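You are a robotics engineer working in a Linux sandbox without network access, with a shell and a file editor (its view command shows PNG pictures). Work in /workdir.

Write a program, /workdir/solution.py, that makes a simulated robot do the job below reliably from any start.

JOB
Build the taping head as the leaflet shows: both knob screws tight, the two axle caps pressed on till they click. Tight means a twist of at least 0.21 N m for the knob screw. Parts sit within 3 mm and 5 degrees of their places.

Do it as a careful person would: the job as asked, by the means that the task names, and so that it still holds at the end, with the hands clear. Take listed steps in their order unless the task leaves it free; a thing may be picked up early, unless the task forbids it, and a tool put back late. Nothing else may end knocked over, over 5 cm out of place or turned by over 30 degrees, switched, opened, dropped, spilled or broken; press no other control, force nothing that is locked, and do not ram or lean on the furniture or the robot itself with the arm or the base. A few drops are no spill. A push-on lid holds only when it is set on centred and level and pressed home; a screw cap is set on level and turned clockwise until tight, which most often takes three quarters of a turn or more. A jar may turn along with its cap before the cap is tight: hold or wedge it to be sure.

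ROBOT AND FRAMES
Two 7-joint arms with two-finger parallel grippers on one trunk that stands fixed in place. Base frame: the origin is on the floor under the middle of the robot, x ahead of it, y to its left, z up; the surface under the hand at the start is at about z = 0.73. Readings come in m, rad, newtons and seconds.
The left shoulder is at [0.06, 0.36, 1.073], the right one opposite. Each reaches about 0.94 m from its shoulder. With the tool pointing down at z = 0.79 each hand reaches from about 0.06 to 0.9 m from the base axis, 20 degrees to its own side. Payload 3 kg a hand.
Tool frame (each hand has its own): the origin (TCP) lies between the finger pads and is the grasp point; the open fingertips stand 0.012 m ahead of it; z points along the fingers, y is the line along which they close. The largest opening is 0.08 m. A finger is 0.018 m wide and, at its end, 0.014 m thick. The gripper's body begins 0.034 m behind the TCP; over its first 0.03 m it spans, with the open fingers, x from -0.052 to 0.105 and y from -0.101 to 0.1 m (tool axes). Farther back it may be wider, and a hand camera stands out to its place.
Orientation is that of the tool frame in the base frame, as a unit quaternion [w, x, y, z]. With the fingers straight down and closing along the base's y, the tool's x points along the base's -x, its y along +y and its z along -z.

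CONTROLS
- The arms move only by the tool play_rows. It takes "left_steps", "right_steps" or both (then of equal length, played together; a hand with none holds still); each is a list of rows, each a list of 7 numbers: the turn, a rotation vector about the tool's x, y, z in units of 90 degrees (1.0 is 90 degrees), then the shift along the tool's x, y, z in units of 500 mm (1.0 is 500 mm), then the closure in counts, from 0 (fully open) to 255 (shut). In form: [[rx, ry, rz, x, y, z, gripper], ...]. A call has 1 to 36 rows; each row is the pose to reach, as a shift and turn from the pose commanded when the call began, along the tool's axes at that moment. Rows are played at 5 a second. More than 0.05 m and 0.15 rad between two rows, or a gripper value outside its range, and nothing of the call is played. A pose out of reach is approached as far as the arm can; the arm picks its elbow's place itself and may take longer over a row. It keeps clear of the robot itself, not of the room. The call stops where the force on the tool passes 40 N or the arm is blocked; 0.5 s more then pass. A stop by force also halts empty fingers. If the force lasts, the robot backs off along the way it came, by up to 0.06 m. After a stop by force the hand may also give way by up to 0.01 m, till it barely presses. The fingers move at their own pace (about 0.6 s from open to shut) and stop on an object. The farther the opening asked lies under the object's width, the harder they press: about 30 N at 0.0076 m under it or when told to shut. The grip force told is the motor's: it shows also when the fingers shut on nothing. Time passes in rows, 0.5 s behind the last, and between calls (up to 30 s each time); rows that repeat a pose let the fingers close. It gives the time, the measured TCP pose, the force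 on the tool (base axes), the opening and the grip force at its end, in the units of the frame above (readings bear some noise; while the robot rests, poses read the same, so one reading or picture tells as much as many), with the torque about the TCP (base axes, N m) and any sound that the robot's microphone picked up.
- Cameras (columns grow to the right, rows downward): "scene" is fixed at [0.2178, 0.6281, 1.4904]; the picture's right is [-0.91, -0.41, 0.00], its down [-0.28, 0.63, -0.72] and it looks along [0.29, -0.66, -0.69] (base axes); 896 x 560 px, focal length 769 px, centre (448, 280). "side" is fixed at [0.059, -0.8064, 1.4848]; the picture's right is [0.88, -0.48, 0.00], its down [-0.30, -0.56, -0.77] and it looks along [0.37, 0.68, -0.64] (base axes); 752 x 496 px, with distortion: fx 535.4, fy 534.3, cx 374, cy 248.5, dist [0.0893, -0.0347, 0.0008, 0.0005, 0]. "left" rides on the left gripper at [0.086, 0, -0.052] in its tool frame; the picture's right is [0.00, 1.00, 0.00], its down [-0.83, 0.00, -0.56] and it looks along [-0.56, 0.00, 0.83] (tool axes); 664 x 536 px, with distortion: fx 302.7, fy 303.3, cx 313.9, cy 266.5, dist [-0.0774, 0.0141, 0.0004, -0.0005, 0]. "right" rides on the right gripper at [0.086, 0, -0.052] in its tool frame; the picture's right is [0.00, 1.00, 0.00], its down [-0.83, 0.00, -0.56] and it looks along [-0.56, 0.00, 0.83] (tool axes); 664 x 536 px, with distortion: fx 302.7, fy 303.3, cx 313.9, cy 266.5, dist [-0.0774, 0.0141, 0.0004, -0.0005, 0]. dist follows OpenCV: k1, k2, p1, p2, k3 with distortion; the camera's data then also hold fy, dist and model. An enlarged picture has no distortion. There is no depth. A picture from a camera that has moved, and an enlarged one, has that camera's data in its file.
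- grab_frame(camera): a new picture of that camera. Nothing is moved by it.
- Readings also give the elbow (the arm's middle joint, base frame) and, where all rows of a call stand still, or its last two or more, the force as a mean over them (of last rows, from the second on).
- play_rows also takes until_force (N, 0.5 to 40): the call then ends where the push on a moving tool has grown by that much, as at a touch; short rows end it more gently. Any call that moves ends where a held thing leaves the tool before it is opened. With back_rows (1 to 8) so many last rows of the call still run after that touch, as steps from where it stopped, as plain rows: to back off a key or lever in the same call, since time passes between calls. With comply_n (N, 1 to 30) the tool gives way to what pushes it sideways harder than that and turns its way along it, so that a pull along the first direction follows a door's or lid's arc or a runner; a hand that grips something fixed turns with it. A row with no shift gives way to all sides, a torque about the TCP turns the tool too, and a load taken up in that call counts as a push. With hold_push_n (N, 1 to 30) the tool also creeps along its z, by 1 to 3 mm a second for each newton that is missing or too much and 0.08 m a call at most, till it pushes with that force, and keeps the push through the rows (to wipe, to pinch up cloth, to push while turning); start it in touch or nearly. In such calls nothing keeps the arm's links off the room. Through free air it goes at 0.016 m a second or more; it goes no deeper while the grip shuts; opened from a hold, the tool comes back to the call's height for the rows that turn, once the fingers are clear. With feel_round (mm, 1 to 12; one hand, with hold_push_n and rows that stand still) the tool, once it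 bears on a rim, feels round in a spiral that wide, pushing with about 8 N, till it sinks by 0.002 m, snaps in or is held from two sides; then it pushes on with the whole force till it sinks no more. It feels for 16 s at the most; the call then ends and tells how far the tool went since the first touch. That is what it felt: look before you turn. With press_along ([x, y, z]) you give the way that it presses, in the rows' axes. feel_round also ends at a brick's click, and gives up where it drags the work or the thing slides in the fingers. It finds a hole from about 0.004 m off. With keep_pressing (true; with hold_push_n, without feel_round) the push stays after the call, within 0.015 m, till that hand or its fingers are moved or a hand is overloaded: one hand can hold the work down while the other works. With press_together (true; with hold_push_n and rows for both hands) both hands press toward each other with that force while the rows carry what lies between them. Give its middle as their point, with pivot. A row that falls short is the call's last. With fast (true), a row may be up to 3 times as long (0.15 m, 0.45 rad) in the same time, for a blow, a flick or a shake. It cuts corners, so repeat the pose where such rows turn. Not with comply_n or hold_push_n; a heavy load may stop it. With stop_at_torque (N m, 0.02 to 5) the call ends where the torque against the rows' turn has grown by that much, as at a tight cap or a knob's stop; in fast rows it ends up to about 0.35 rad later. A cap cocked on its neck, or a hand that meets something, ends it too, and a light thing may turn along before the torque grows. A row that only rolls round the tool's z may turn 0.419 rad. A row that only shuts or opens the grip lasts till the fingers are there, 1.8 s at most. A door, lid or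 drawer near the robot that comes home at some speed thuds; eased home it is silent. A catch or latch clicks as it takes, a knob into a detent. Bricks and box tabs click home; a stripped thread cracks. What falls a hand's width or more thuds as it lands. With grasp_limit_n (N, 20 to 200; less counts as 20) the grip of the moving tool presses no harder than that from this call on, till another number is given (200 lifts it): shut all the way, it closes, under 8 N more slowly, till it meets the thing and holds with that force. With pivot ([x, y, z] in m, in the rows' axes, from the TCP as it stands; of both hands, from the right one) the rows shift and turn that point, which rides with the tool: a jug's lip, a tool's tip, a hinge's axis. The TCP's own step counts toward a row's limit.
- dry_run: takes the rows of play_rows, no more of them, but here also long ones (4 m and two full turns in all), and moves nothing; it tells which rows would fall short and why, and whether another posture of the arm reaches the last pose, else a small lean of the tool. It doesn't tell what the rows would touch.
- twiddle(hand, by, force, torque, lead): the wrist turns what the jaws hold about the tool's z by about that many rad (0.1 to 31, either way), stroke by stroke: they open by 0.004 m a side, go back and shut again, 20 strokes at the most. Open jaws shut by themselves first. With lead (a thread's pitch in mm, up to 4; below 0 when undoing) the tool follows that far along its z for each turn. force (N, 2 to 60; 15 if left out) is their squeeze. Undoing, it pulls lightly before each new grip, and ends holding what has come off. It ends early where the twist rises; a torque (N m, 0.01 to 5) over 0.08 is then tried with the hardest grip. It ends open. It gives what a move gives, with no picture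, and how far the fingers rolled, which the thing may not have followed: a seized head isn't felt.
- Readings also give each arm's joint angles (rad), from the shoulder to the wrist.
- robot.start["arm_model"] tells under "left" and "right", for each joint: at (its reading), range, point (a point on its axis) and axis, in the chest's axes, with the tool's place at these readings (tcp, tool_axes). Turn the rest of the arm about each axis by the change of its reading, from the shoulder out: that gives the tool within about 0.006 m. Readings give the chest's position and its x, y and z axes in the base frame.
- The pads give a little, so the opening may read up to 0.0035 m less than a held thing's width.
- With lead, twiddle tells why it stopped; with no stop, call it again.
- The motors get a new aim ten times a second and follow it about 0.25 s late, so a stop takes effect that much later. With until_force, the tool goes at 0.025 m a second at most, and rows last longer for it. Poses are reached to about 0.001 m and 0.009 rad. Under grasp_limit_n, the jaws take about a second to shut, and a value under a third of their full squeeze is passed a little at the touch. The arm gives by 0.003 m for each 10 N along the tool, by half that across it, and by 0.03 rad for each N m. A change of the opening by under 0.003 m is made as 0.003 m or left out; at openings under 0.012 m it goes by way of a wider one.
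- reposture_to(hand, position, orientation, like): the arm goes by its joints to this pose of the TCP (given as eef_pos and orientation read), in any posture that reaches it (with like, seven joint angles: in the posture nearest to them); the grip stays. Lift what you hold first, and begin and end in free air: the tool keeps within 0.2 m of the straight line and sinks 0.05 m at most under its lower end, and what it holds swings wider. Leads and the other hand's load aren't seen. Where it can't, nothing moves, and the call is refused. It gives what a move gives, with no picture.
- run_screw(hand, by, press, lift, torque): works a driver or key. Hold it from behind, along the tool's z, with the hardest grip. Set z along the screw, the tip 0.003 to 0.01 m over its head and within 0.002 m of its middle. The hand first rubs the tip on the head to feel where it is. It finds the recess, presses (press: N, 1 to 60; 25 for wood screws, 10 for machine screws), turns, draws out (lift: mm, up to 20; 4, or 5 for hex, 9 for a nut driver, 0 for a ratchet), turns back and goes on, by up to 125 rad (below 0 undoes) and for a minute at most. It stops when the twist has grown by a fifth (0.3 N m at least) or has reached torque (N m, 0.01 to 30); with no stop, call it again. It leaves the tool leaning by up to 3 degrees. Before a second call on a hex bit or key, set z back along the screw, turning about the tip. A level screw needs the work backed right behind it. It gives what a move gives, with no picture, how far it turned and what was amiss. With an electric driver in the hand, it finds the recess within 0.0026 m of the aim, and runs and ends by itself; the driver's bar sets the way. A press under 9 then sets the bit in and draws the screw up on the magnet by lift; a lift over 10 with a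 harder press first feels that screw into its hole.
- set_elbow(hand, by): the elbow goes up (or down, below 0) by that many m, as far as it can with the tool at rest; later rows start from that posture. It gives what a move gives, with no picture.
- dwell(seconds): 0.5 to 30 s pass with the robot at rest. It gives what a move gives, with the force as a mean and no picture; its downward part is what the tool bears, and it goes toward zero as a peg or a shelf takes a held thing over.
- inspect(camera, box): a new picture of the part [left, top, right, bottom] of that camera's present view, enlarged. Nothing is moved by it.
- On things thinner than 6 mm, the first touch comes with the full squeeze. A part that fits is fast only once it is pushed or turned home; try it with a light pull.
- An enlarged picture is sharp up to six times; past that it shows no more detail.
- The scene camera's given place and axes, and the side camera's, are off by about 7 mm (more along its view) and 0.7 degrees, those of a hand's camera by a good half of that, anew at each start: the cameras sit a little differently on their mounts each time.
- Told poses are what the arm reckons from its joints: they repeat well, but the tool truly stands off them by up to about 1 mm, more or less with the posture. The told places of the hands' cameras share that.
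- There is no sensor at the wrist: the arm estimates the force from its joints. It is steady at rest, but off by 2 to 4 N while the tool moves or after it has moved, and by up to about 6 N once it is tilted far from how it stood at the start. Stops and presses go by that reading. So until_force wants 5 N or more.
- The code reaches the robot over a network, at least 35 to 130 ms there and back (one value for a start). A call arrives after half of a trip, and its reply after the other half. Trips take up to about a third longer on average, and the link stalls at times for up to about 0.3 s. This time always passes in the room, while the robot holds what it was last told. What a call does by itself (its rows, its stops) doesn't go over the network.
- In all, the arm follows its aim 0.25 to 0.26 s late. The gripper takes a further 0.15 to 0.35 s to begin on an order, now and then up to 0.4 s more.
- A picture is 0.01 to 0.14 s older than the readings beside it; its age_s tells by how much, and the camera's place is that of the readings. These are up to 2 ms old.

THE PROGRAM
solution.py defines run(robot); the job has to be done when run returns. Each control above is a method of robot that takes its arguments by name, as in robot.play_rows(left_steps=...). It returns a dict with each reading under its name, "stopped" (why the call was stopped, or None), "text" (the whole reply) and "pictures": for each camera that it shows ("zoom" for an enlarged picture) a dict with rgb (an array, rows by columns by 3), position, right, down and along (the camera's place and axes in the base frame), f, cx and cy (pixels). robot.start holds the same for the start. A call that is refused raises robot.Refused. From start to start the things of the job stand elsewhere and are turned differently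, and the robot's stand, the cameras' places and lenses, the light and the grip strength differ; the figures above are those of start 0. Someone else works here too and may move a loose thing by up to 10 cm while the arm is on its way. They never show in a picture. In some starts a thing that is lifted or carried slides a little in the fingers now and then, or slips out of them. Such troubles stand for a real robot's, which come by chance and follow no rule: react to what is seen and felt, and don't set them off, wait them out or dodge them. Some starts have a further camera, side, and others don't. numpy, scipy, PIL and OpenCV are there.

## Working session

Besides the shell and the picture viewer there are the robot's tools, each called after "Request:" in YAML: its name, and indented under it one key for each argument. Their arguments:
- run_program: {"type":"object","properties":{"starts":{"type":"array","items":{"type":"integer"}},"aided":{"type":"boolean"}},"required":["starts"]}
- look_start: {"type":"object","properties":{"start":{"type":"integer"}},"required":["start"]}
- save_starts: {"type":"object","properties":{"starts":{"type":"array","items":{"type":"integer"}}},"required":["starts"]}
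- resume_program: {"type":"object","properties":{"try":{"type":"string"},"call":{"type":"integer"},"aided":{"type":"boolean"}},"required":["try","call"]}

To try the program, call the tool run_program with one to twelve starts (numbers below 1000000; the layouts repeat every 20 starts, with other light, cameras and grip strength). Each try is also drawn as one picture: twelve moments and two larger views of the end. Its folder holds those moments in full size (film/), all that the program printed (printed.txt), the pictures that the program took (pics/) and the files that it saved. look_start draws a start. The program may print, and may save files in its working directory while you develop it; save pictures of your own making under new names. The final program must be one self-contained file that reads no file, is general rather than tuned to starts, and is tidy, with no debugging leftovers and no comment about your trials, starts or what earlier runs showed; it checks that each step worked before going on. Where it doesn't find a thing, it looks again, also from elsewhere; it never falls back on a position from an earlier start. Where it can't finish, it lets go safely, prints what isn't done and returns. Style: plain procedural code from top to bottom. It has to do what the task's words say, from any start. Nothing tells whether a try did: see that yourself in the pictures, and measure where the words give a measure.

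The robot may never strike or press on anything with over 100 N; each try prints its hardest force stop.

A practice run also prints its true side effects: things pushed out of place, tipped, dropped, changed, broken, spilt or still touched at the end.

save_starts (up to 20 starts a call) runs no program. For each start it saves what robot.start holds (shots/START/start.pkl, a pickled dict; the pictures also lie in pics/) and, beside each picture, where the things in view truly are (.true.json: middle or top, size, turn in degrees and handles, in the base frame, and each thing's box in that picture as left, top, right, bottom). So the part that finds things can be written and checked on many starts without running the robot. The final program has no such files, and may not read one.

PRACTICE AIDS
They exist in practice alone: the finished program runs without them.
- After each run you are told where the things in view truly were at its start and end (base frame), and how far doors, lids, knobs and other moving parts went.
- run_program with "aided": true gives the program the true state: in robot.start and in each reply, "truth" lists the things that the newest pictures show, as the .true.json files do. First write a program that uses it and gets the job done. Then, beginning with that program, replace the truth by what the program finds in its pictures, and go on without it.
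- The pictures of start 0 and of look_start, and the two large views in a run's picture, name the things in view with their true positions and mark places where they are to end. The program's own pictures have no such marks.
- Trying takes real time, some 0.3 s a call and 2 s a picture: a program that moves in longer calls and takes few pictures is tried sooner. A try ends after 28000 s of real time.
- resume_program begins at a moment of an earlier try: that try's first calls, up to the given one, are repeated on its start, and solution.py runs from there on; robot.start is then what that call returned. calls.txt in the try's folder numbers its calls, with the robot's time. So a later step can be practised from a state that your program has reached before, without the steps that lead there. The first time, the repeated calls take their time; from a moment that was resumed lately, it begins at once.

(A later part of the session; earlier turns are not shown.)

```bash
cd /workdir; cat src/10_base.py src/30_motion.py
```

```text
"""Builds the taping head of the leaflet.

The parts are found and measured by fitting edge models to the pictures of the
hand cameras. Every part is looked at before it is taken, again in the fingers
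over its seat, and once more after it has been let go.
Poses are 4 x 4 matrices in metres; the models are written in millimetres.
"""
import itertools
import re

import cv2
import numpy as np
from scipy.optimize import least_squares
from scipy.spatial import cKDTree
from scipy.spatial.transform import Rotation

MM = 0.001
DEG = np.pi / 180
TABLE_Z = 0.73
HANDS = ("left", "right")
UP = np.array([0.0, 0.0, 1.0])


# ---------------------------------------------------------------- geometry

def pose(position=(0, 0, 0), rotation=np.eye(3)):
    T = np.eye(4)
    T[:3, :3] = rotation
    T[:3, 3] = position
    return T


def turn(axes, angles):
    return Rotation.from_euler(axes, angles).as_matrix()


def twist(x):
    return pose(x[:3], Rotation.from_rotvec(x[3:]).as_matrix())


def untwist(T):
    return np.r_[T[:3, 3], Rotation.from_matrix(T[:3, :3]).as_rotvec()]


def inv(T):
    return pose(-T[:3, :3].T @ T[:3, 3], T[:3, :3].T)


def carry(T, points):
    return np.asarray(points, float) @ T[:3, :3].T + T[:3, 3]


def raised(T, height):
    return pose(height * UP) @ T


def norm(a):
    return np.linalg.norm(a, axis=-1)


def unit(a):
    return a / np.maximum(norm(a), 1e-12)[..., None]


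def wrap(angle):
    return (angle + np.pi) % (2 * np.pi) - np.pi


def heading(vector):
    return np.arctan2(vector[..., 1], vector[..., 0])


def lean(T):
    """Angle between the z axis of a pose and the vertical, up or down."""
    return np.arccos(np.minimum(1.0, np.abs(T[..., 2, 2])))


def pointing(yaw, tilt=0.0):
    """Tool rotation with the fingers down; a positive tilt lifts the camera."""
    return turn("ZY", [yaw, np.pi + tilt])


# ------------------------------------------------------------------ models
# A piece is (edges, planes). A row of edges holds a point, the edge's
# direction, the normals of the two faces that meet there, and its type.

SMOOTH, CREASE, BORE = 0, 1, 2


def circle(radius, z, at=(0, 0), sides=32):
    a = np.arange(sides) * 2 * np.pi / sides
    return np.c_[at[0] + radius * np.cos(a), at[1] + radius * np.sin(a), np.full(sides, z)]


def rounded(length, width, radius, z, at=(0, 0), steps=4):
    corners = []
    for k, (sx, sy) in enumerate([(1, 1), (-1, 1), (-1, -1), (1, -1)]):
        a = np.linspace(k, k + 1, steps) * np.pi / 2
        corners.append(np.c_[at[0] + sx * (length / 2 - radius) + radius * np.cos(a),
                             at[1] + sy * (width / 2 - radius) + radius * np.sin(a), np.full(steps, z)])
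    return np.vstack(corners)


def edge_points(a, b, face_a, face_b, step):
    a, b, face_a, face_b = (q.reshape(-1, 3) for q in (a, b, face_a, face_b))
    counts = np.maximum(1, np.round(norm(b - a) / step)).astype(int)
    i = np.repeat(np.arange(len(a)), counts)
    along = np.concatenate([(np.arange(n) + 0.5) / n for n in counts])[:, None]
    kind = np.where((face_a * face_b).sum(1) < np.cos(40 * DEG), CREASE, SMOOTH)
    return np.c_[a[i] + along * (b - a)[i], unit(b - a)[i], face_a[i], face_b[i], kind[i]]


def solid(rings, step=3.0):
    """Convex body through level rings of points, from bottom to top."""
    rings = np.array(rings, float)
    following = np.roll(rings, -1, 1)
    sides = unit(np.cross(following[:-1] - rings[:-1], rings[1:] - rings[:-1]))
    lid = np.broadcast_to(UP, sides[:1].shape)
    faces = np.concatenate([-lid, sides, lid])
    edges = np.vstack([edge_points(rings, following, faces[:-1], faces[1:], step),
                       edge_points(rings[:-1], rings[1:], np.roll(sides, 1, 1), sides, step)])
    offsets = np.r_[(sides * rings[:-1]).sum(2).ravel(), -rings[0, 0, 2], rings[-1, 0, 2]]
    return edges, np.c_[np.vstack([sides.reshape(-1, 3), -UP, UP]), offsets]


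def lathe(profile, at=(0, 0), sides=32, step=3.0):
    return solid([circle(r, z, at, sides) for r, z in profile], step)


def slab(length, width, radius, bottom, top, at=(0, 0), step=4.0):
    return solid([rounded(length, width, radius, z, at) for z in (bottom, top)], step)


def bore(radius, z, at=(0, 0), facing=1):
    points = circle(radius, z, at, 20)
    normal = np.broadcast_to(facing * UP, points.shape)
    along = unit(np.cross(UP, points - [*at, z]))
    return np.c_[points, along, normal, normal, np.full(len(points), BORE)], None


def tube(radius, height, hole):
    profile = [(radius - 0.8, 0), (radius, 0.8), (radius, height - 0.8), (radius - 0.8, height)]
    return [lathe(profile), bore(hole, height - 1.5), bore(hole, 1.5, facing=-1)]


def skin(edges, planes):
    """Points all over a piece: its edges, and a grid on its top face."""
    low, high = edges[:, :3].min(0), edges[:, :3].max(0)
    x, y = np.meshgrid(np.arange(low[0], high[0], 8.0), np.arange(low[1], high[1], 8.0))
    grid = np.c_[x.ravel(), y.ravel(), np.full(x.size, high[2])]
    grid = grid[(grid @ planes[:, :3].T <= planes[:, 3] + 0.01).all(1)]
    points = np.vstack([edges[:, :3], grid])
    return points[np.unique(np.round(points / 4), axis=0, return_index=True)[1]]


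def bounded(edges, planes, points):
    low, high = edges[:, :3].min(0), edges[:, :3].max(0)
    return {"edges": edges, "planes": planes, "skin": points, "middle": (low + high) / 2,
            "radius": norm(edges[:, :3] - (low + high) / 2).max(), "height": high[2]}


def model(*pieces):
    edges = np.vstack([e for e, _ in pieces])
    edges[:, :3] *= MM
    bodies = [(e, p) for e, p in pieces if p is not None]
    return bounded(edges, [p * [1, 1, 1, MM] for _, p in bodies], np.vstack([skin(e, p) for e, p in bodies]) * MM)


def joined(base, part, shift):
    """One model of two, with the second one shifted. The room under it, out of reach from above, counts as filled."""
    edges = part["edges"] + np.r_[shift, np.zeros(10)]
    planes = [np.c_[p[:, :3], p[:, 3] + p[:, :3] @ shift] for p in part["planes"]]
    foot = part["skin"][part["skin"][:, 2] < MM] + shift
    skirt = [foot - depth * UP for depth in np.arange(0.012, shift[2] - 0.01, 0.012)]
    return bounded(np.vstack([base["edges"], edges]), base["planes"] + planes,
                   np.vstack([base["skin"], part["skin"] + shift, *skirt]))


GUIDE_PINS = [(-88, 42), (-12, 44), (-56, -6)]
CHUTE_PINS = [(-20, -46), (16, -46)]
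PRESS_PIN = (44, 10)
WIPER_PIN = (92, -38)
PINS = GUIDE_PINS + CHUTE_PINS + [PRESS_PIN, WIPER_PIN]
POSTS = [(-98, -48), (98, 48)]
BLOCK_HOLES = [(-32, 0), (32, 0)]
HANDLE = (-10, -2)
DECK, POST_TOP, PIN_TOP, PLATE_TOP, BLOCK_TOP = 12, 79.5, 95, 85, 30
SHANK = 12
CHUTE_OUTLINE = [(-29, -9), (29, -9)] + [(x, 12 - 9.6 * (x / 29) ** 2) for x in np.linspace(29, -29, 9)]

MODELS = {
    "frame": model(slab(230, 130, 12, 4, DECK),
                   *[lathe([(4, DECK), (4, PIN_TOP - 1.6), (2.4, PIN_TOP)], p, 16, 6) for p in PINS],
                   *[lathe([(7, DECK), (7, POST_TOP)], p, 24, 6) for p in POSTS]),
    "plate": model(slab(230, 130, 12, 0, 5), slab(44, 16, 3, 5, 30, HANDLE, 3),
                   *[bore(4.9, 5, p) for p in PINS + POSTS]),
    "block": model(slab(108, 44, 4, 0, BLOCK_TOP), *[bore(4.7, BLOCK_TOP - 1, p) for p in BLOCK_HOLES]),
    "easel": model(slab(293, 412, 1, -12, 0, step=8)),
    "guide": model(*tube(12, 66, 4.4)),
    "wiper": model(*tube(17, 66, 4.4)),
    "press": model(*tube(24, 57, 8.4)),
    "sleeve": model(*tube(11, 68, 7.45)),
    "lower bush": model(lathe([(14.2, 0), (15, 0.8), (15, 4.2), (14.2, 5)]),
                        lathe([(7.9, 5), (7.9, 17.2), (7.1, 18)]), bore(4.4, 16.8), bore(4.4, 1.2, facing=-1)),
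    "upper bush": model(lathe([(14.2, 13), (15, 13.8), (15, 17.2), (14.2, 18)]),
                        lathe([(7.1, 0), (7.9, 0.8), (7.9, 13)]), bore(4.4, 16.8), bore(4.4, 1.2, facing=-1)),
    "chute": model(solid([np.c_[CHUTE_OUTLINE, np.full(11, z)] for z in (0, 66)]),
                   *[bore(4.45, z, (x, 0), f) for x in (-18, 18) for z, f in ((64.7, 1), (1.3, -1))]),
    "screw": model(lathe([(3.6, 0), (3.6, SHANK)], sides=16, step=2), lathe([(8, SHANK), (8, 21.5)], step=2),
                   lathe([(12.3, 21.5), (13.8, 23), (13.8, 33.5), (12.3, 35)], step=2)),
    "cap": model(lathe([(9, 0), (9, 13), (6, 16)], step=2), bore(4.3, 1, facing=-1)),
}

NAMES = {"head": "head frame", "plate": "cover plate", "block": "screw block", "guide": "guide roller",
         "wiper": "wiper roller", "press": "press roller", "sleeve": "spacer sleeve", "chute": "tape chute",
         "lower bush": "lower flanged bush", "upper bush": "upper flanged bush", "screw": "knob screw",
         "cap": "axle cap", "easel": "leaflet"}

# Boxes that enclose the hand, in its tool frame: low corner, high corner.
HAND_BOXES = [((-21, -102, -128), (21, 102, -34)),
              ((-53, -18, -82), (-21, 18, -42)),
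              ((73, -16, -84), (108, 16, -47)),
              ((21, -8, -100), (80, 8, -64)),
              ((-46, -46, -160), (46, 46, -95)),
              ((-106, -28, -156), (-46, 28, -112)),
              ((-56, -56, -290), (56, 56, -150))]
FINGER_BOXES = [((-9, 0, -10), (9, 15, 12)), ((-10, 3, -18), (10, 21, -10)), ((-11, 8, -34), (11, 27, -18))]


def hand_boxes(opening):
    """Low and high corners of the six finger boxes and of the hand's other boxes."""
    finger = np.array(FINGER_BOXES) * MM + [0, opening / 2, 0]
    return np.concatenate([finger, np.sort(finger * [1, -1, 1], axis=1), np.array(HAND_BOXES) * MM])


# ------------------------------------------------------------------- state

ARMS = {}      # per hand: tool pose, opening, camera mount, what it holds and how
THINGS = []    # per thing: kind and pose; a fitted part becomes a piece of the head
SOUNDS = []    # what the microphone has picked up
MISSES = []    # hands and tool poses at which the arm has fallen short or a grasp has failed
TABLE = {}     # the area of the table that things may be put down on


class Trouble(Exception):
    """The job cannot go on."""


def things(kind):
    return [thing for thing in THINGS if thing["kind"] == kind]


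def without(*left_out):
    return [thing for thing in THINGS if not any(thing is other for other in left_out)]


def head():
    return things("head")[0]


def is_covered():
    """Whether the plate, whose handle stands over the pins, is on the head."""
    return bool(MODELS["head"]["height"] > (PIN_TOP + 10) * MM)


def follow():
    """Lets held things follow the hand."""
    for arm in ARMS.values():
        if arm["held"]:
            arm["held"]["T"] = arm["tool"] @ inv(arm["grip"])


def skin_of(thing):
    return carry(thing["T"], MODELS[thing["kind"]]["skin"])


def middle(thing):
    return carry(thing["T"], MODELS[thing["kind"]]["middle"])


def tilt_of(T):
    """Degrees by which a thing is tipped from standing upright."""
    return np.arccos(np.clip(T[2, 2], -1, 1)) / DEG


def upright(T):
    return tilt_of(T) < 20


# ------------------------------------------------------------------ motion

SHOULDER = {"left": np.array([0.06, 0.36, 1.073]), "right": np.array([0.06, -0.36, 1.073])}
SIDE = {"left": 1, "right": -1}
OTHER = {"left": "right", "right": "left"}
PARKED = {hand: pose([0.34, SIDE[hand] * 0.66, 1.04], pointing(0)) for hand in HANDS}
FULL_OPENING = 0.08
CLEAR_Z = TABLE_Z + 0.13
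# Balls that fill the forearm: share of the way from the wrist to the elbow, offset along the wrist's axis, radius.
FOREARM = np.array([(0, 0, 0.06), (0, 0.08, 0.06), (0.18, 0.085, 0.04), (0.35, 0.07, 0.04), (0.55, 0, 0.06)])
CORNERS = np.array(list(itertools.product((0, 1), repeat=3)))


def read_arms(reply):
    for hand, arm in ARMS.items():
        w, x, y, z = reply[hand + "_orientation"]
        arm["told"] = pose(reply[hand + "_eef_pos"], Rotation.from_quat([x, y, z, w]).as_matrix())
        arm["tool"] = arm["told"] @ arm["trim"]
        arm["opening"] = reply[hand + "_finger_gap"]
        arm["elbow"], arm["roll"] = np.array(reply[hand + "_elbow"]), reply[hand + "_joint angles"][6]
    SOUNDS.extend(re.findall(r"heard: (.*)", reply.get("text", "")))
    follow()
    return reply


def set_up(robot):
    for state in (ARMS, THINGS, SOUNDS, MISSES):
        state.clear()
    MODELS["head"] = MODELS["frame"]
    for hand in HANDS:
        picture = robot.start["pictures"][hand]
        ARMS[hand] = {"closure": 0, "mount": CAMERA_ON_TOOL, "held": None, "trim": np.eye(4),
                      "K": intrinsics(picture), "dist": np.asarray(picture.get("dist", np.zeros(5)), float),
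                      "size": np.array(picture["rgb"].shape[1::-1])}
    read_arms(robot.start)


def mid_yaw(hand, position):
    """Yaw of the tool at which the wrist stands in the middle of its range."""
    return heading(position - SHOULDER[hand]) - SIDE[hand] * 45 * DEG


def yaw_of(hand, T):
    """The tool's yaw, counted the way that the wrist can turn."""
    centre = mid_yaw(hand, T[..., :3, 3])
    return centre + wrap(heading(T[..., :2, 1]) - np.pi / 2 - centre)


def wrist(hand, T):
    """Where the forearm ends with the tool at T: behind the tool, and off its axis toward the shoulder."""
    axis = T[..., :3, 2]
    out = T[..., :3, 3] - 0.207 * axis - SHOULDER[hand]
    return SHOULDER[hand] + out - 0.088 * unit(out - (out * axis).sum(-1, keepdims=True) * axis)


def forearm_room(hand, T):
    """How far the wrist and the forearm stay from the easel, the only thing that is tall enough to meet them."""
    end, room = wrist(hand, T), np.inf
    for easel, (back, girth) in itertools.product(things("easel"), ((0, 0.14), (0.15, 0.08))):
        point = carry(inv(easel["T"]), end + back * unit(SHOULDER[hand] - end))
        room = np.minimum(room, norm(np.maximum(np.abs(point) - [0.147, 0.206, 0.012], 0)) - girth)
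    return room


def boxes_round(opening, kind, grip):
    """The boxes that enclose a hand and a thing in it."""
    load = carry(inv(grip), MODELS[kind]["skin"])
    return np.concatenate([hand_boxes(opening), [[load.min(0), load.max(0)]]])


def boxes_of(hand):
    """The boxes that enclose the hand as it is, with what it holds."""
    arm = ARMS[hand]
    return boxes_round(arm["opening"], arm["held"]["kind"], arm["grip"]) if arm["held"] else hand_boxes(arm["opening"])


def lowest(T, boxes):
    corners = (boxes[:, :1] + CORNERS * (boxes[:, 1:] - boxes[:, :1])).reshape(-1, 3)
    return (T[..., 2, :3] @ corners.T).min(-1) + T[..., 2, 3]


def aloft(T, boxes, level=CLEAR_Z):
    """The pose over T at which all the boxes are above the level."""
    return raised(T, max(0, level - lowest(T, boxes)))


def obstacles(some):
    """Points on these things; the easel, which is less well known, is made larger."""
    points = [np.zeros((0, 3))]
    for thing in some:
        if thing["kind"] == "easel":
            points.append(carry(thing["T"], MODELS["easel"]["skin"] * [1.06, 1.08, 1] + [0, 0, 0.015]))
        else:
            points.append(skin_of(thing))
    return np.vstack(points)


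def forearm_gap(hand, T):
    """How far wrist and forearm, in their present posture, would stay from everything with the tool shifted to T."""
    arm = ARMS[hand]
    axes = arm["tool"] @ pose([0, 0, -0.207], turn("z", arm["roll"]))
    end, aside = carry(axes, [0.088, 0, 0]), axes[:3, 1]
    centres = end + FOREARM[:, :1] * (arm["elbow"] - end) + FOREARM[:, 1:2] * aside + (T - arm["tool"])[:3, 3]
    nearest = cKDTree(obstacles(without(arm["held"]))).query(centres)[0]
    return (np.minimum(nearest, centres[:, 2] - TABLE_Z) - FOREARM[:, 2]).min()


def clearance(T, boxes, points, enough=0.02):
    """Distance between boxes in the frame T and the nearest of the points."""
    local = carry(inv(T), points)
    local = local[((local > boxes.min((0, 1)) - enough) & (local < boxes.max((0, 1)) + enough)).all(1)]
    outside = np.maximum(np.maximum(boxes[:, :1] - local, local - boxes[:, 1:]), 0)
    return norm(outside).min(initial=enough)


def between(A, B, step=0.03, angle=0.11):
    """Poses along the straight way from A to B, without A."""
    x = untwist(inv(A) @ B)
    n = int(max(norm(x[:3]) / step, norm(x[3:]) / angle)) + 1
    return [A @ twist(x * (i + 1) / n) for i in range(n)]


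def swing(hand, A, B):
    """Poses from A to B that turn the wrist within its range and keep off the shoulder."""
    yaws = yaw_of(hand, A), yaw_of(hand, B)
    plain = [pose(rotation=turn("z", -yaw) @ T[:3, :3]) for yaw, T in zip(yaws, (A, B))]
    nod = untwist(inv(plain[0]) @ plain[1])
    radii = [norm((T[:3, 3] - SHOULDER[hand])[:2]) for T in (A, B)]
    n = int(max(norm(B[:3, 3] - A[:3, 3]) / 0.035, np.hypot(yaws[1] - yaws[0], norm(nod)) / 0.105)) + 1
    poses = []
    for t in np.arange(1, n + 1) / n:
        position = (1 - t) * A[:3, 3] + t * B[:3, 3]
        out = (position - SHOULDER[hand])[:2]
        least = min(0.38, (1 - t) * radii[0] + t * radii[1])
        position[:2] += unit(out) * max(0, least - norm(out))
        poses.append(pose(position, turn("z", (1 - t) * yaws[0] + t * yaws[1])) @ plain[0] @ twist(t * nod))
    return poses


def rows_for(hand, poses):
    """Rows for these poses; a turn runs on past the half circle."""
    back, rows, last = inv(ARMS[hand]["tool"]), [], np.zeros(3)
    for T in poses:
        x = untwist(back @ T)
        last = min(x[3:], x[3:] - 2 * np.pi * unit(x[3:]), key=lambda turned: norm(turned - last))
        rows.append([*map(float, last / (np.pi / 2)), *map(float, x[:3] / 0.5), ARMS[hand]["closure"]])
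    return rows


def in_reach(robot, hand, stops):
    """Whether the arm can follow a way through these poses."""
    poses = []
    for A, B in zip([ARMS[hand]["tool"]] + stops, stops):
        poses += swing(hand, A, B)[::-6][::-1]
    try:
        return "every row is in reach" in robot.dry_run(**{hand + "_steps": rows_for(hand, poses)})["text"]
    except robot.Refused:
        return False


def off_by(hand, T):
    """How far the tool is from a pose; a radian counts as 0.15 m."""
    x = untwist(inv(T) @ ARMS[hand]["tool"])
    return max(norm(x[:3]), 0.15 * norm(x[3:]))


def fell_short(reply):
    return "out of reach" in reply["text"]


def is_blocked(reply):
    return "blocked" in (reply["stopped"] or "")


def play(robot, hand, poses, rest=0, **options):
    """Moves the hand through the poses, until it is stopped or falls short. Gives the last reply."""
    calls, first = [[]], ARMS[hand]["tool"]
    for T in [T for A, B in zip([first] + poses, poses) for T in between(A, B, 0.045)]:
        if len(calls[-1]) == 32 or norm(untwist(inv(first) @ T)[3:]) > 2.4:
            first = calls[-1][-1]
            calls.append([])
        calls[-1].append(T)
    calls[-1] += [calls[-1][-1]] * rest
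    for call in calls:
        reply = read_arms(robot.play_rows(**{hand + "_steps": rows_for(hand, call)}, **options))
        if reply["stopped"] or off_by(hand, call[-1]) > 0.007:
            break
    if is_blocked(reply) or (fell_short(reply) and off_by(hand, poses[-1]) > 0.003):
        MISSES.append((hand, poses[-1]))
    return reply


def move(robot, hand, T, rest=0):
    """A short, straight move through free air."""
    return play(robot, hand, between(ARMS[hand]["tool"], T, 0.02), rest)


def feel(robot, hand, T, force=10, rest=0):
    """A slow, straight move that ends at a touch."""
    return play(robot, hand, between(ARMS[hand]["tool"], T, 0.003, 0.03), rest, until_force=force)


def set_jaws(robot, hand, opening, **options):
    ARMS[hand]["closure"] = int(round(255 * (1 - np.clip(opening / FULL_OPENING, 0, 1))))
    return play(robot, hand, [ARMS[hand]["tool"]], **options)


def travel(robot, hand, target):
    """Takes the hand up, over everything, and down to the target. Tells whether it got there."""
    start, boxes = ARMS[hand]["tool"], boxes_of(hand)
    points = obstacles(without(ARMS[hand]["held"]))
    for level in CLEAR_Z + np.arange(0, 0.25, 0.04):
        up, over = aloft(start, boxes, level), aloft(target, boxes, level)
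        way = swing(hand, up, over)
        if all(clearance(T, boxes, points) > 0.012 and forearm_room(hand, T) > 0 for T in way[:-1]):
            break
    if not in_reach(robot, hand, [up, over, target]):
        MISSES.append((hand, target))
        return False
    climb = between(start, up) + [up] if up[2, 3] > start[2, 3] else []
    sink = [over] + between(over, target) if over[2, 3] > target[2, 3] else []
    if play(robot, hand, climb + way + sink, rest=3)["stopped"] and off_by(hand, target) > 0.007:
        MISSES.append((hand, target))
        move(robot, hand, raised(ARMS[hand]["tool"], 0.03))
    return off_by(hand, target) < 0.007


def hover(robot, hand, T):
    """Takes the hand to over T. Tells whether the arm has room to go down there; the elbow is raised if that helps."""
    if travel(robot, hand, aloft(T, boxes_of(hand))):
        if forearm_gap(hand, T) < 0.04:
            read_arms(robot.set_elbow(hand=hand, by=0.3))
        if forearm_gap(hand, T) > 0.005:
            return True
    MISSES.append((hand, T))
    return False


def is_parked(hand):
    return off_by(hand, PARKED[hand]) < 0.03


def park(robot, hand):
    if not is_parked(hand) and not travel(robot, hand, PARKED[hand]):
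        move(robot, hand, aloft(ARMS[hand]["tool"], boxes_of(hand), CLEAR_Z + 0.14))
        read_arms(robot.reposture_to(hand=hand, position=PARKED[hand][:3, 3].tolist(), orientation=[0, 0, 1, 0]))


def make_room(robot, hand):
    """Takes the other hand out of this one's way."""
    park(robot, OTHER[hand])
```

```bash
cd /workdir; cat src/40_plan.py
```

```text
# ---------------------------------------------------------------- planning

# How each kind is held: the point that the pads' ends close on, and the height
# on it that the fingertips have to stay above.
HOLDS = {"guide": ((0, 0, 51), 0), "wiper": ((0, 0, 51), 0), "press": ((0, 0, 44), 0), "sleeve": ((0, 0, 53), 0),
         "chute": ((0, 1.5, 51), 0), "plate": ((0, -2, 15), 8), "lower bush": ((0, 0, 12), 6.5),
         "upper bush": ((0, 0, 16), 10.5), "screw": ((0, 0, 27), 16), "cap": ((0, 0, 8), 2.5)}
JAW_PLAY = 0.012
ROUND = set(HOLDS) - {"chute", "plate"}
# The tilts, and heights over the table, at which a fallen thing may be let go to settle nearer to upright.
TIPPED = {"cap": [(25, 0), (105, 0), (105, 8)], "screw": [(65.5, 0), (100, 0), (100, 8), (110, 4)],
          "lower bush": [(50, 0), (50, 6), (118.5, 0), (125, 8)], "upper bush": [(100, 12)]}
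SPINS = np.array([pose(rotation=turn("z", a * DEG)) for a in range(0, 360, 10)])


def opening_for(kind, grip):
    """How far the jaws open to pass round a thing."""
    points = carry(inv(grip), MODELS[kind]["skin"])
    in_the_way = (np.abs(points[:, 0]) < 0.011) & (points[:, 2] < 0.0115)
    return 2 * np.abs(points[in_the_way, 1]).max() + JAW_PLAY


def grips_for(kind, T, askew=False):
    """Tool poses, in a thing's frame, by which it can be taken as it stands or lies."""
    point, floor = HOLDS[kind]
    depths, rocked = [0.006], np.eye(3)
    if upright(T) or kind == "plate":
        T, yaw, level = np.eye(4), 0.0, floor * MM
        sides = {"chute": (0, 90, 180, 270), "plate": (0, 180)}.get(kind, (0,))
        turns = list(itertools.product(sides, (0, 10, -10, 20, -20, 30, -30, 45, -45)))
        depths += [0.015] * (point[2] > 40)
    else:
        inverted = lean(T) < 20 * DEG
        yaw = heading(T[:3, 1]) - np.pi / 2 if inverted else heading(T[:3, 2])
        level = max(TABLE_Z, carry(T, MODELS[kind]["skin"])[:, 2].min()) + 2 * MM
        turns = list(itertools.product((0, 180), (-50, -45, -35, -30, -25, -15, 0, 15, 25, 30, 35, 45, 50)))
        if askew and not inverted:
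            turns += itertools.product([a for a in range(0, 360, 15) if a % 180], (0, -20, 20, 40))
        if kind == "chute" and not inverted:
            rocked = Rotation.from_rotvec(-wrap(4 * heading(T[2])) / 4 * T[:3, 2]).as_matrix()
        elif kind == "cap" and not inverted:
            point = (0, 0, 11)
        elif kind == "lower bush":
            point = (0, 0, 3)
        elif kind == "upper bush" and inverted:
            point, level = (0, 0, 6), level + 4.5 * MM
    tools = [pose(carry(T, np.array(point) * MM), rocked @ pointing(yaw + a * DEG, tilt * DEG)) @ pose([0, 0, -depth])
             for a, tilt in turns for depth in depths if not tilt or depth == depths[0]]
    grips = [inv(T) @ aloft(tool, hand_boxes(FULL_OPENING)[[0, 3]], level) for tool in tools]
    return [grip for grip in grips if opening_for(kind, grip) < FULL_OPENING]


def room_cost(tool, boxes, points):
    """What it costs to have the hand here: nothing in the clear, endless where it would touch."""
    points = points[norm(points[:, :2] - carry(tool, [0, 0, -0.14])[:2]) < 0.13 + 0.15 * np.sin(lean(tool))]
    room = min(clearance(raised(tool, 0.004), boxes[:6], points), clearance(tool, boxes[6:], points))
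    return 0.012 / room - 0.6 if room > 0.003 else np.inf


def arm_cost(hand, tools):
    """What each of these tool poses costs the arm: little when easy, endless when it is out of the question."""
    roll = np.abs(yaw_of(hand, tools) - mid_yaw(hand, tools[:, :3, 3]))
    strain = np.maximum(0, (roll / DEG - 90) / 60)
    lifted = tools.copy()
    lifted[:, 2, 3] = np.maximum(tools[:, 2, 3], CLEAR_Z + 0.03)
    for span in (norm(wrist(hand, T) - SHOULDER[hand]) for T in (tools, lifted)):
        folded = np.interp(span, (0.11, 0.2, 0.24, 0.3), (1.11, 1.0, 0.35, 0))
        strain = np.max([strain, folded, (span - 0.62) / 0.085], axis=0)
    strain = np.maximum(strain, 1.1 - forearm_room(hand, tools) / 0.025)
    crowding = np.maximum(0, 0.38 - norm(tools[:, :2, 3] - SHOULDER[OTHER[hand]][:2])) / 0.06
    misses = np.zeros(len(tools))
    for T in (T for whose, T in MISSES if whose == hand):
        apart = [norm(tools[:, :2, 3] - T[:2, 3]) / 0.03, norm(tools[:, :3, 2] - T[:3, 2]) / 0.2,
                 norm(tools[:, :3, 1] - T[:3, 1]) / 0.7]
        misses += np.exp(-np.square(apart).sum(0))
    cost = 2 * strain ** 2 + crowding ** 2 + 0.1 * roll + (lean(tools) / (30 * DEG)) ** 2 + 3 * misses
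    return np.where((strain < 1.1) & (misses < 1.7), cost, np.inf)


def rated(kind, poses, grip, points):
    """For each hand, the poses of a thing at which this grip keeps off the points, the cheapest first."""
    poses = np.array(poses)
    if kind in ROUND and lean(poses[0]) < 20 * DEG:
        poses = (poses[:, None] @ SPINS).reshape(-1, 4, 4)
    boxes, tools = hand_boxes(opening_for(kind, grip)), poses @ grip
    shallow = norm(grip[:3, 3] - np.array(HOLDS[kind][0]) * MM) > 0.014
    by_the_ends = abs(grip[2, 1]) if kind in ROUND else abs(grip[0, 1]) * upright(poses[0])
    flaw = 0.7 * shallow + 6 * by_the_ends
    costs = np.array([arm_cost(hand, tools) + flaw for hand in HANDS])
    costs[:, (tools[:, 2, 2] > -np.cos(67 * DEG)) | (lowest(tools, boxes[:6]) < TABLE_Z + MM)
          | (lowest(tools, boxes[6:]) < TABLE_Z + 0.006)] = np.inf
    for i in np.nonzero(costs.min(0) < np.inf)[0]:
        costs[:, i] += room_cost(tools[i], boxes, points)
    return {hand: [(cost[i], poses[i]) for i in np.argsort(cost) if cost[i] < np.inf]
            for hand, cost in zip(HANDS, costs)}


def options(kind, starts, goals, others, straight=False):
    """Ways to take a thing from a start to a goal, as (hand, grip, rated starts, rated goals)."""
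    ways, points = [], obstacles(others)
    for grip in grips_for(kind, starts[0], askew=abs(tilt_of(goals[0]) - tilt_of(starts[0])) < 10):
        if straight and lean(grip) > DEG:
            continue
        if len(starts) > len(goals) and not any(rated(kind, goals, grip, points).values()):
            continue
        takes = rated(kind, starts, grip, points)
        if any(takes.values()):
            puts = rated(kind, goals, grip, points)
            ways += [(hand, grip, takes[hand], puts[hand]) for hand in HANDS if takes[hand] and puts[hand]]
    return ways


def unlike(choices):
    """The choices that differ clearly from the first."""
    first = choices[0][1]
    return [(cost, T) for cost, T in choices
            if norm(T[:3, 3] - first[:3, 3]) > 0.02 or norm(untwist(inv(first) @ T)[3:]) > 25 * DEG]


def visit(kind, T, grip):
    """The tool's way down to a thing at T and up again with it."""
    over = aloft(T @ grip, boxes_round(opening_for(kind, grip), kind, grip))
    return [over, T @ grip, over]


def aspects(thing):
    """A thing's pose, and the other way to read it if it lies and both its ends are alike."""
    T, height = thing["T"], MODELS[thing["kind"]]["height"]
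    flip = pose(height * UP, turn("x" if thing["kind"] in ROUND else "y", np.pi))
    return [T] if upright(T) or height < 0.05 else [T, T @ flip]


def choose(robot, candidates, goals, straight=False):
    """The easiest way within reach to take one of the things to a goal: thing, hand and tool pose."""
    ways = [(thing, *way) for thing in candidates if goals for T in aspects(thing)
            for way in options(thing["kind"], [T], goals, without(thing), straight)]
    for _ in range(60):
        ways = [way for way in ways if way[3] and way[4]]
        if not ways:
            break
        ways.sort(key=lambda w: w[3][0][0] + w[4][0][0] + 0.3 * is_parked(w[1]))
        thing, hand, grip, takes, puts = ways[0]
        make_room(robot, hand)
        fetch, bring = (visit(thing["kind"], choices[0][1], grip) for choices in (takes, puts))
        if not in_reach(robot, hand, fetch):
            takes[:] = unlike(takes)
        elif not in_reach(robot, hand, fetch + bring):
            puts[:] = unlike(puts)
        else:
            thing["T"] = takes[0][1]
            return thing, hand, thing["T"] @ grip
    return None


def as_it_rests(thing):
    """The tilt, of those at which its kind rests on the table, that is nearest to the thing's own."""
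    return min((rest[0] for rest in RESTS[thing["kind"]]), key=lambda tilt: abs(tilt - tilt_of(thing["T"])))


def free_spots():
    """Roomy spots on the table, some for each hand and some for both."""
    grid = np.array(list(itertools.product(*(np.arange(a, b, 0.02) for a, b in TABLE["area"].T))))
    room = cKDTree(obstacles(THINGS)[::3, :2]).query(grid)[0]
    grid, room = grid[room > 0.045], room[room > 0.045]
    awkward = [np.maximum(0, np.abs(norm(grid - SHOULDER[hand][:2]) - 0.52) - 0.08) for hand in HANDS]
    spots = []
    for effort in (*awkward, np.maximum(*awkward)):
        wanted = len(spots) + 3
        for spot in grid[np.argsort(effort - np.minimum(room, 0.2))]:
            if len(spots) < wanted and all(norm(spot - other) > 0.08 for other in spots):
                spots.append(spot)
    return spots


def free_places(thing, tilt):
    """Poses in which a thing may be put down on the table with this tilt."""
    kind = thing["kind"]
    spin = -heading(-thing["T"][2]) / DEG if kind == "chute" and tilt else 0
    yaws = [0] if kind in ROUND and abs(tilt - 90) > 70 else range(0, 360, 30)
    bounds = np.array([[MODELS[kind]["skin"].min(0), MODELS[kind]["skin"].max(0)]])
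    points = obstacles(without(thing))
    poses = [resting(kind, tilt, spot, yaw * DEG, spin) for spot in free_spots() for yaw in yaws]
    return [T for T in poses if clearance(T, bounds, points) > 0.015]


def stopovers(thing, tilt, goals):
    """Free places from which a thing is easily taken on to a goal."""
    places = free_places(thing, tilt)
    ways = options(thing["kind"], places, goals, without(thing)) if places and goals else []
    if not ways:
        return []
    totals, poses = map(np.array, zip(*((cost + puts[0][0], T) for _, _, takes, puts in ways for cost, T in takes)))
    alike = slice(2 if thing["kind"] in ROUND else 0, 4)
    easy = poses[totals < totals.min() + 1.5][:, :, alike]
    return [place for place in places if np.abs(easy - place[:, alike]).max((1, 2)).min() < 1e-6]


def stages(thing, goals):
    """Places that bring a part nearer to its goal, the best first, each with the thing that they lie on."""
    kind, tilt = thing["kind"], as_it_rests(thing)
    stands = block_holes() if kind == "screw" else stopovers(thing, 0, goals)
    yield stands, things("block")[0] if kind == "screw" else None
    if upright(thing["T"]):
        return
    yield stopovers(thing, tilt, stands), None
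    for lesser, height in TIPPED.get(kind, ()):
        if lesser < tilt - 10:
            tipped = [raised(T, height * MM) for T in free_places(thing, lesser)]
            yield tipped, None
            yield stopovers(thing, tilt, tipped[::2]), None


def is_on_frame(thing):
    return (np.abs(carry(inv(head()["T"]), middle(thing))[:2]) < [0.125, 0.075]).all()


def next_move(robot, kind, seat):
    """What to do next to get a part of this kind on its seat.

    That is the move itself where it can be made. Else the part is stood up or
    taken to a better place first, or freed from the head or from a neighbour.
    Gives thing, hand, tool pose, the goals and the thing that they lie on.
    """
    goals = [head()["T"] @ seat]
    parts = sorted(things(kind), key=lambda thing: tilt_of(thing["T"]))
    plan = choose(robot, [thing for thing in parts if kind != "screw" or upright(thing["T"])], goals, kind == "screw")
    if plan:
        return *plan, goals, head()
    for thing in parts:
        for places, host in stages(thing, goals):
            plan = choose(robot, [thing], places)
            if plan:
                return *plan, places, host
    strays = [thing for thing in parts if is_on_frame(thing)]
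    if strays and tip_frame(robot):
        look_for(robot, strays)
        return next_move(robot, kind, seat)
    for thing in parts:
        for blocker in blockers(thing):
            places = free_places(blocker, as_it_rests(blocker))
            places = [T for T in places if norm(T[:2, 3] - thing["T"][:2, 3]) > 0.14]
            plan = choose(robot, [blocker], places)
            if plan:
                return *plan, places, None
    if any(free(robot, thing) for free in (rake, shift_head) for thing in parts):
        return next_move(robot, kind, seat)
    raise Trouble(f"no way was found to take the {NAMES[kind]} to its place")


def cost_to_take(thing, points):
    takes = (rated(thing["kind"], [thing["T"]], grip, points) for grip in grips_for(thing["kind"], thing["T"], True))
    return min((choices[0][0] for by_hand in takes for choices in by_hand.values() if choices), default=np.inf)


def blockers(thing):
    """The loose neighbours of a thing, first those without which it could be taken."""
    def distance(neighbour):
        return norm(skin_of(neighbour)[:, :2] - middle(thing)[:2]).min()

    near = [other for other in without(thing) if other["kind"] in HOLDS and distance(other) < 0.11
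            and not (other["kind"] == "screw" and upright(other["T"]))]
    return sorted(near, key=lambda other: (cost_to_take(thing, obstacles(without(thing, other))), distance(other)))
```

```bash
cd /workdir; cat src/50_search.py src/70_job.py
```

```text
# --------------------------------------------------------------- searching

KIT = {"block": 1, "plate": 1, "press": 1, "wiper": 1, "chute": 1, "sleeve": 2, "guide": 3,
       "upper bush": 1, "lower bush": 1, "screw": 2, "cap": 2}
LOOKOUTS = [(0.44, 0.40), (0.66, 0.38), (0.66, 0.12), (0.42, 0.10)]
LOOKOUT_Z = TABLE_Z + 0.295
SURVEY_YAWS = (0, -50 * DEG, 40 * DEG)


def measure_thing(view, thing, reach=4):
    """Measures a thing that stands or lies about where it was. Tells whether it is there."""
    kind, others = thing["kind"], without(thing)
    fair, good = (0.55, 0.7) if kind in ("head", "block") else (0.7, 0.82)
    floor = min(TABLE_Z - 0.002, skin_of(thing)[:, 2].min())
    for rocking in (4, 0.1) if lean(thing["T"]) > 2 * DEG else (0.1,):
        freedom = (5, 5, 2, 0.2, 0.2, 3) if kind == "head" else (5, 5, 0.5, rocking, rocking, 8)
        T, share = fit(kind, thing["T"], [view], freedom, reach, others)
        if carry(T, MODELS[kind]["skin"])[:, 2].min() > floor:
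            break
    if share < good:
        starts = [pose([x, y, 0]) @ thing["T"] for x, y in itertools.product((0, -0.005, 0.005), repeat=2)]
        beside, better = clearest(fit(kind, start, [view], freedom, 3, others) for start in starts)
        if better >= good:
            T, share = beside, better
    if share >= fair:
        thing["T"] = T
    return share >= fair


def is_there(robot, hand, thing, reach=4):
    return measure_thing(look(robot, hand, skin_of(thing)), thing, reach)


def measure_grip(robot, hand):
    """Sees whether the held thing has slid or turned in the fingers, and by how much."""
    arm = ARMS[hand]
    thing = arm["held"]
    kind, T, axes = thing["kind"], thing["T"], arm["tool"][:3, :3]
    views = [look(robot, hand, skin_of(thing))]
    T, share = fit(kind, T, views, (0.3, 0.3, 0.3, 0.2, 0.2, 0.2), 1, (), axes)
    if share < 0.9:
        starts = [raised(T, -drop) for drop in (0, 0.005, 0.01, 0.015)]
        for freedom in ((1, 0.3, 4, 0.3, 0.5, 0.3), (3, 0.5, 4, 1, 8, 1)):
            moved, better = clearest(fit(kind, start, views, freedom, 3, (), axes) for start in starts)
            if better > max(0.6, share + 0.08):
                T, share = moved, better
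    if share > 0.6:
        arm["grip"] = inv(T) @ arm["tool"]
        follow()


def shows(view, thing):
    """Whether most of a thing ought to be seen in a view."""
    return covered(skin_of(thing), view, without(thing)).mean() < 0.4


def gone(views, spot, least):
    """The things round a spot that should show in the views and have less support; nudged ones are noted anew."""
    lost = []
    for thing in without(*things("easel"), *things("block")):
        if thing.get("sure") or norm(skin_of(thing)[:, :2] - spot[:2]).min() > 0.22:
            continue
        seeing = [view for view in views if shows(view, thing)]
        if not seeing:
            continue
        T, share = fit(thing["kind"], thing["T"], seeing, (3, 3, 0.5, 0.1, 0.1, 3), 3, without(thing))
        if share < least:
            lost.append(thing)
        elif share > 0.65 and norm((T - thing["T"])[:3, 3]) > 0.003:
            thing["T"] = T
    return lost


def survey(robot, yaw):
    """Pictures of the whole table from both hands."""
    views = []
    for hand in HANDS:
        make_room(robot, hand)
        for x, y in LOOKOUTS:
            lookout = pose([x, SIDE[hand] * y - 0.04, 1.0], pointing(SIDE[hand] * yaw, 15 * DEG))
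            if travel(robot, hand, aloft(lookout, boxes_of(hand), LOOKOUT_Z)):
                views.append(look(robot, hand))
    return views


def free_hand(point):
    """The empty hand that is best placed to look at a point."""
    empty = [hand for hand in HANDS if not ARMS[hand]["held"]]
    return min(empty, key=lambda hand: norm(point - SHOULDER[hand]) + 0.15 * is_parked(hand))


def views_round(robot, hand, point, turns, points=None):
    """Pictures from over a point, with the hand turned and tilted in these ways."""
    make_room(robot, hand)
    out = (point - SHOULDER[hand])[:2]
    over = np.r_[SHOULDER[hand][:2] + unit(out) * np.clip(norm(out), 0.33, 0.68), TABLE_Z + 0.25]
    boxes, solids = boxes_of(hand), obstacles(things("easel"))
    for yaw, tilt in turns:
        T = pose(over, pointing(mid_yaw(hand, over) + SIDE[hand] * yaw * DEG, tilt * DEG))
        if clearance(T, boxes, solids) < 0.02:
            T = aloft(T, boxes, LOOKOUT_Z)
        if travel(robot, hand, T):
            yield look(robot, hand, points)


def confirmed(robot, candidates, count, certain):
    """Up to so many of the candidates; those that score less than certain are looked at closely first."""
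    chosen, doubts = [], 0
    for thing in candidates:
        if len(chosen) == count or doubts == count + 5:
            break
        if any(norm(middle(thing) - middle(other)) < 0.015 for other in without(*things("head")) + chosen):
            continue
        if thing["score"] < certain:
            doubts += 1
            spot = middle(thing)
            views = views_round(robot, free_hand(spot), spot, [(0, 0), (90, 0)], skin_of(thing))
            if not any(measure_thing(view, thing, 5) for view in views):
                continue
        chosen.append(thing)
    return chosen


def trace(robot, thing, views, area):
    """Finds a lost thing in the views; where it does not show, they are added to from all over the table."""
    for yaw in (*SURVEY_YAWS, None):
        for found in confirmed(robot, find(thing["kind"], views, THINGS, area, True) if views else [], 1, np.inf):
            thing.update(sure=norm(middle(found) - middle(thing)) < 0.005, T=found["T"])
            return
        if yaw and thing["kind"] != "plate" and tip_frame(robot):
            views.clear()
        if yaw is not None:
            views += survey(robot, yaw)
            area = TABLE_AREA
    raise Trouble(f"the {NAMES[thing['kind']]} was not found again")


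def look_for(robot, lost):
    """Finds things again, and any that they have knocked rather than only hidden."""
    spot = middle(lost[0])
    THINGS[:] = without(*lost)
    views = list(views_round(robot, free_hand(spot), spot, [(100, 5), (0, 5), (-100, 5)]))
    knocked = gone(views, spot, 0.5)
    THINGS[:] = without(*knocked)
    for k, thing in sorted(enumerate(lost + knocked), key=lambda entry: entry[1]["kind"] != "head"):
        if k < len(lost) or any(shows(view, thing) for view in views):
            trace(robot, thing, views, spot[:2] + [[-0.24], [0.24]] if len(views) <= 3 else TABLE_AREA)
        THINGS.append(thing)


def set_cameras(robot):
    """Calibrates both hand cameras on the bare frame."""
    turns = [(130, 0), (65, -12), (0, 15), (-60, 0), (-120, 0)]
    for hand in reversed(HANDS):
        for _ in range(3):
            views = list(views_round(robot, hand, middle(head()), turns, skin_of(head())))
            if calibrate(hand, head(), views) < 0.5 * MM:
                break
            ARMS[hand]["mount"] = CAMERA_ON_TOOL
            look_for(robot, [head()])
        else:
            raise Trouble("the cameras could not be calibrated")


def missing():
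    return [kind for kind, count in {"head": 1, "easel": 1, **KIT}.items() if len(things(kind)) < count]


def take_stock(robot):
    """Finds the frame, the easel and all the parts."""
    views = []
    for yaw in SURVEY_YAWS:
        views += survey(robot, yaw)
        if not things("easel"):
            THINGS.extend(find_easel(views))
        if not things("head"):
            THINGS.extend(find("head", views, THINGS)[:1])
            if not things("head"):
                continue
            set_cameras(robot)
        for kind, count in KIT.items():
            if len(things(kind)) < count:
                candidates = find(kind, views, THINGS, fallen=yaw != 0)
                THINGS.extend(confirmed(robot, candidates, count - len(things(kind)), 1.15))
        if not missing():
            easel = skin_of(things("easel")[0])
            near, far, centre = obstacles(THINGS)[:, 0].min() + 0.03, easel[:, 0].min(), easel[:, 1].mean()
            TABLE["area"] = np.array([[near, centre - 0.54], [far + 0.02, centre + 0.54]])
            return
    raise Trouble(f"the {NAMES[missing()[0]]} was not found")


# ----------------------------------------------------------------- the job

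# The leaflet's steps: the part, its seat on the frame, and how far over that the hand stops.
STEPS = [("lower bush", (*PRESS_PIN, 12.7), 42), ("press", (*PRESS_PIN, 17.7), 1),
         ("upper bush", (*PRESS_PIN, 61.7), 3), *[("guide", (*pin, 12.7), 1) for pin in GUIDE_PINS],
         ("wiper", (*WIPER_PIN, 12.7), 1), ("chute", (-2, -46, 12.3), 1),
         *[("sleeve", (*post, 12.5), 1) for post in POSTS], ("plate", (0, 0, 80.3), 0.5),
         *[("screw", (*post, 73.4), 4) for post in POSTS],
         *[("cap", (*pin, 86), 4) for pin in (PRESS_PIN, WIPER_PIN)]]
TORQUE, LEAST_TORQUE, PITCH = 0.34, 0.28, 1.25


def turn_in(robot, hand, angle, torques):
    """Turns the screw by the angle, once for each torque. Tells whether the twist came up."""
    for torque in torques:
        why = read_arms(robot.twiddle(hand=hand, by=angle, torque=torque, lead=PITCH))["stopped"] or ""
        slipped = re.search(r"about ([0-9.]+) N m", why)
        if "torque asked for" in why or (slipped and float(slipped[1]) >= LEAST_TORQUE):
            return True
    return False


def tighten(robot, hand):
    """Turns the screw in until the twist comes up, and then follows that up. Tells whether it is tight."""
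    if not turn_in(robot, hand, 31, [TORQUE] * 3) and not turn_in(robot, hand, 4, [LEAST_TORQUE] * 3):
        return False
    turn_in(robot, hand, 2, [TORQUE] * 3)
    return True


def click_on(robot, hand):
    """Presses the cap down. Tells whether it was heard to snap on."""
    feel(robot, hand, raised(ARMS[hand]["tool"], -0.014), 28)
    return any("snap" in sound or "click" in sound for sound in SOUNDS)


FASTENERS = {"screw": tighten, "cap": click_on}


def gap_over(robot, hand, thing, seat):
    """How far over its seat the picture shows the part, or None if it is not there."""
    thing["T"] = head()["T"] @ seat
    is_there(robot, hand, head())
    thing["T"] = place = head()["T"] @ seat
    heights = np.arange(0, (PIN_TOP + 4) * MM - seat[2, 3], 0.004)
    for some in (heights[:1], heights):
        view = look(robot, hand, np.vstack([skin_of(thing), skin_of(thing) + some[-1] * UP]))
        T, share = clearest(fit(thing["kind"], raised(place, height), [view], (0.7, 0.7, 3, 0.5, 0.5, 1), 2.5,
                                without(thing)) for height in some)
        if share > (0.8 if some is not heights else 0.6):
            return T[2, 3] - place[2, 3]
    return None


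def finish(robot, hand, thing, grip, seat, stop):
    """Fastens a part that has been lowered on to the head, lets go and checks it. Tells whether it is on."""
    kind = thing["kind"]
    seat = seat @ pose(rotation=turn("z", heading((inv(head()["T"]) @ thing["T"])[:, 0]) * (kind in ROUND)))
    fast = kind not in FASTENERS
    for _ in range(3):
        if holds(hand) and kind in FASTENERS:
            fast = FASTENERS[kind](robot, hand)
        let_go(robot, hand)
        gap = gap_over(robot, hand, thing, seat)
        if gap is None:
            return False
        if fast and gap < max(0.002, stop - 0.004):
            return True
        thing["T"] = head()["T"] @ raised(seat, gap)
        grip = aloft(grip, hand_boxes(FULL_OPENING)[[0, 3]], HOLDS[kind][1] * MM)
        set_jaws(robot, hand, opening_for(kind, grip))
        if grasp(robot, hand, thing, grip) and kind not in FASTENERS:
            feel(robot, hand, head()["T"] @ raised(seat, stop) @ ARMS[hand]["grip"], 20)
    let_go(robot, hand)
    raise Trouble(f"the {NAMES[kind]} does not go home")


def fit_part(robot, kind, place, stop):
    """One step of the leaflet."""
    seat = pose(np.array(place) * MM)
    for _ in range(10):
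        thing, hand, tool, goals, host = next_move(robot, kind, raised(seat, stop * MM))
        grip, seats = inv(thing["T"]) @ tool, relative(goals, host)
        if kind == "plate" and host and not sight(robot, hand, seat, grip):
            continue
        if not take(robot, hand, thing, grip):
            continue
        SOUNDS.clear()
        place = put(robot, hand, host, seats)
        over_seat = host is head() and norm((inv(head()["T"] @ seat) @ thing["T"])[:2, 3]) < 0.01
        if place is None and holds(hand):
            set_aside(robot, hand)
        elif not over_seat:
            leave(robot, hand, place)
        elif finish(robot, hand, thing, grip, seat, stop * MM):
            MODELS["head"] = joined(MODELS["head"], MODELS[kind], seat[:3, 3])
            THINGS[:] = without(thing)
            for other in THINGS:
                other["sure"] = False
            return
        else:
            look_for(robot, [thing])
    raise Trouble(f"the {NAMES[kind]} could not be fitted")


def fetch_early(robot):
    """Moves away the small parts that would be shut in once the head has been built up."""
    built = MODELS["head"]
    for kind, place, _ in STEPS:
        built = joined(built, MODELS[kind], np.array(place) * MM)
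    with_margin = carry(head()["T"], built["skin"] * [1.06, 1.11, 1])
    points = np.vstack([with_margin, obstacles(things("easel") + things("block"))])
    for thing in 2 * (things("cap") + things("screw")):
        if not (thing["kind"] == "screw" and upright(thing["T"])) and cost_to_take(thing, points) > 4:
            plan = choose(robot, [thing], free_places(thing, as_it_rests(thing)))
            if plan and take(robot, plan[1], thing, inv(thing["T"]) @ plan[2]):
                set_aside(robot, plan[1])


def withdraw(robot, hand):
    """Gets the hand empty and out of the way."""
    try:
        if holds(hand):
            set_aside(robot, hand)
        park(robot, hand)
    except (Trouble, robot.Refused) as trouble:
        print(f"The {hand} hand is not clear: {trouble}")


def run(robot):
    set_up(robot)
    done = 0
    try:
        take_stock(robot)
        fetch_early(robot)
        for step in STEPS:
            fit_part(robot, *step)
            done += 1
    except (Trouble, robot.Refused) as trouble:
        print(f"Stopped: {trouble}.")
        print("Not fitted:", ", ".join(NAMES[kind] for kind, _, _ in STEPS[done:]))
    for hand in HANDS:
        withdraw(robot, hand)
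```

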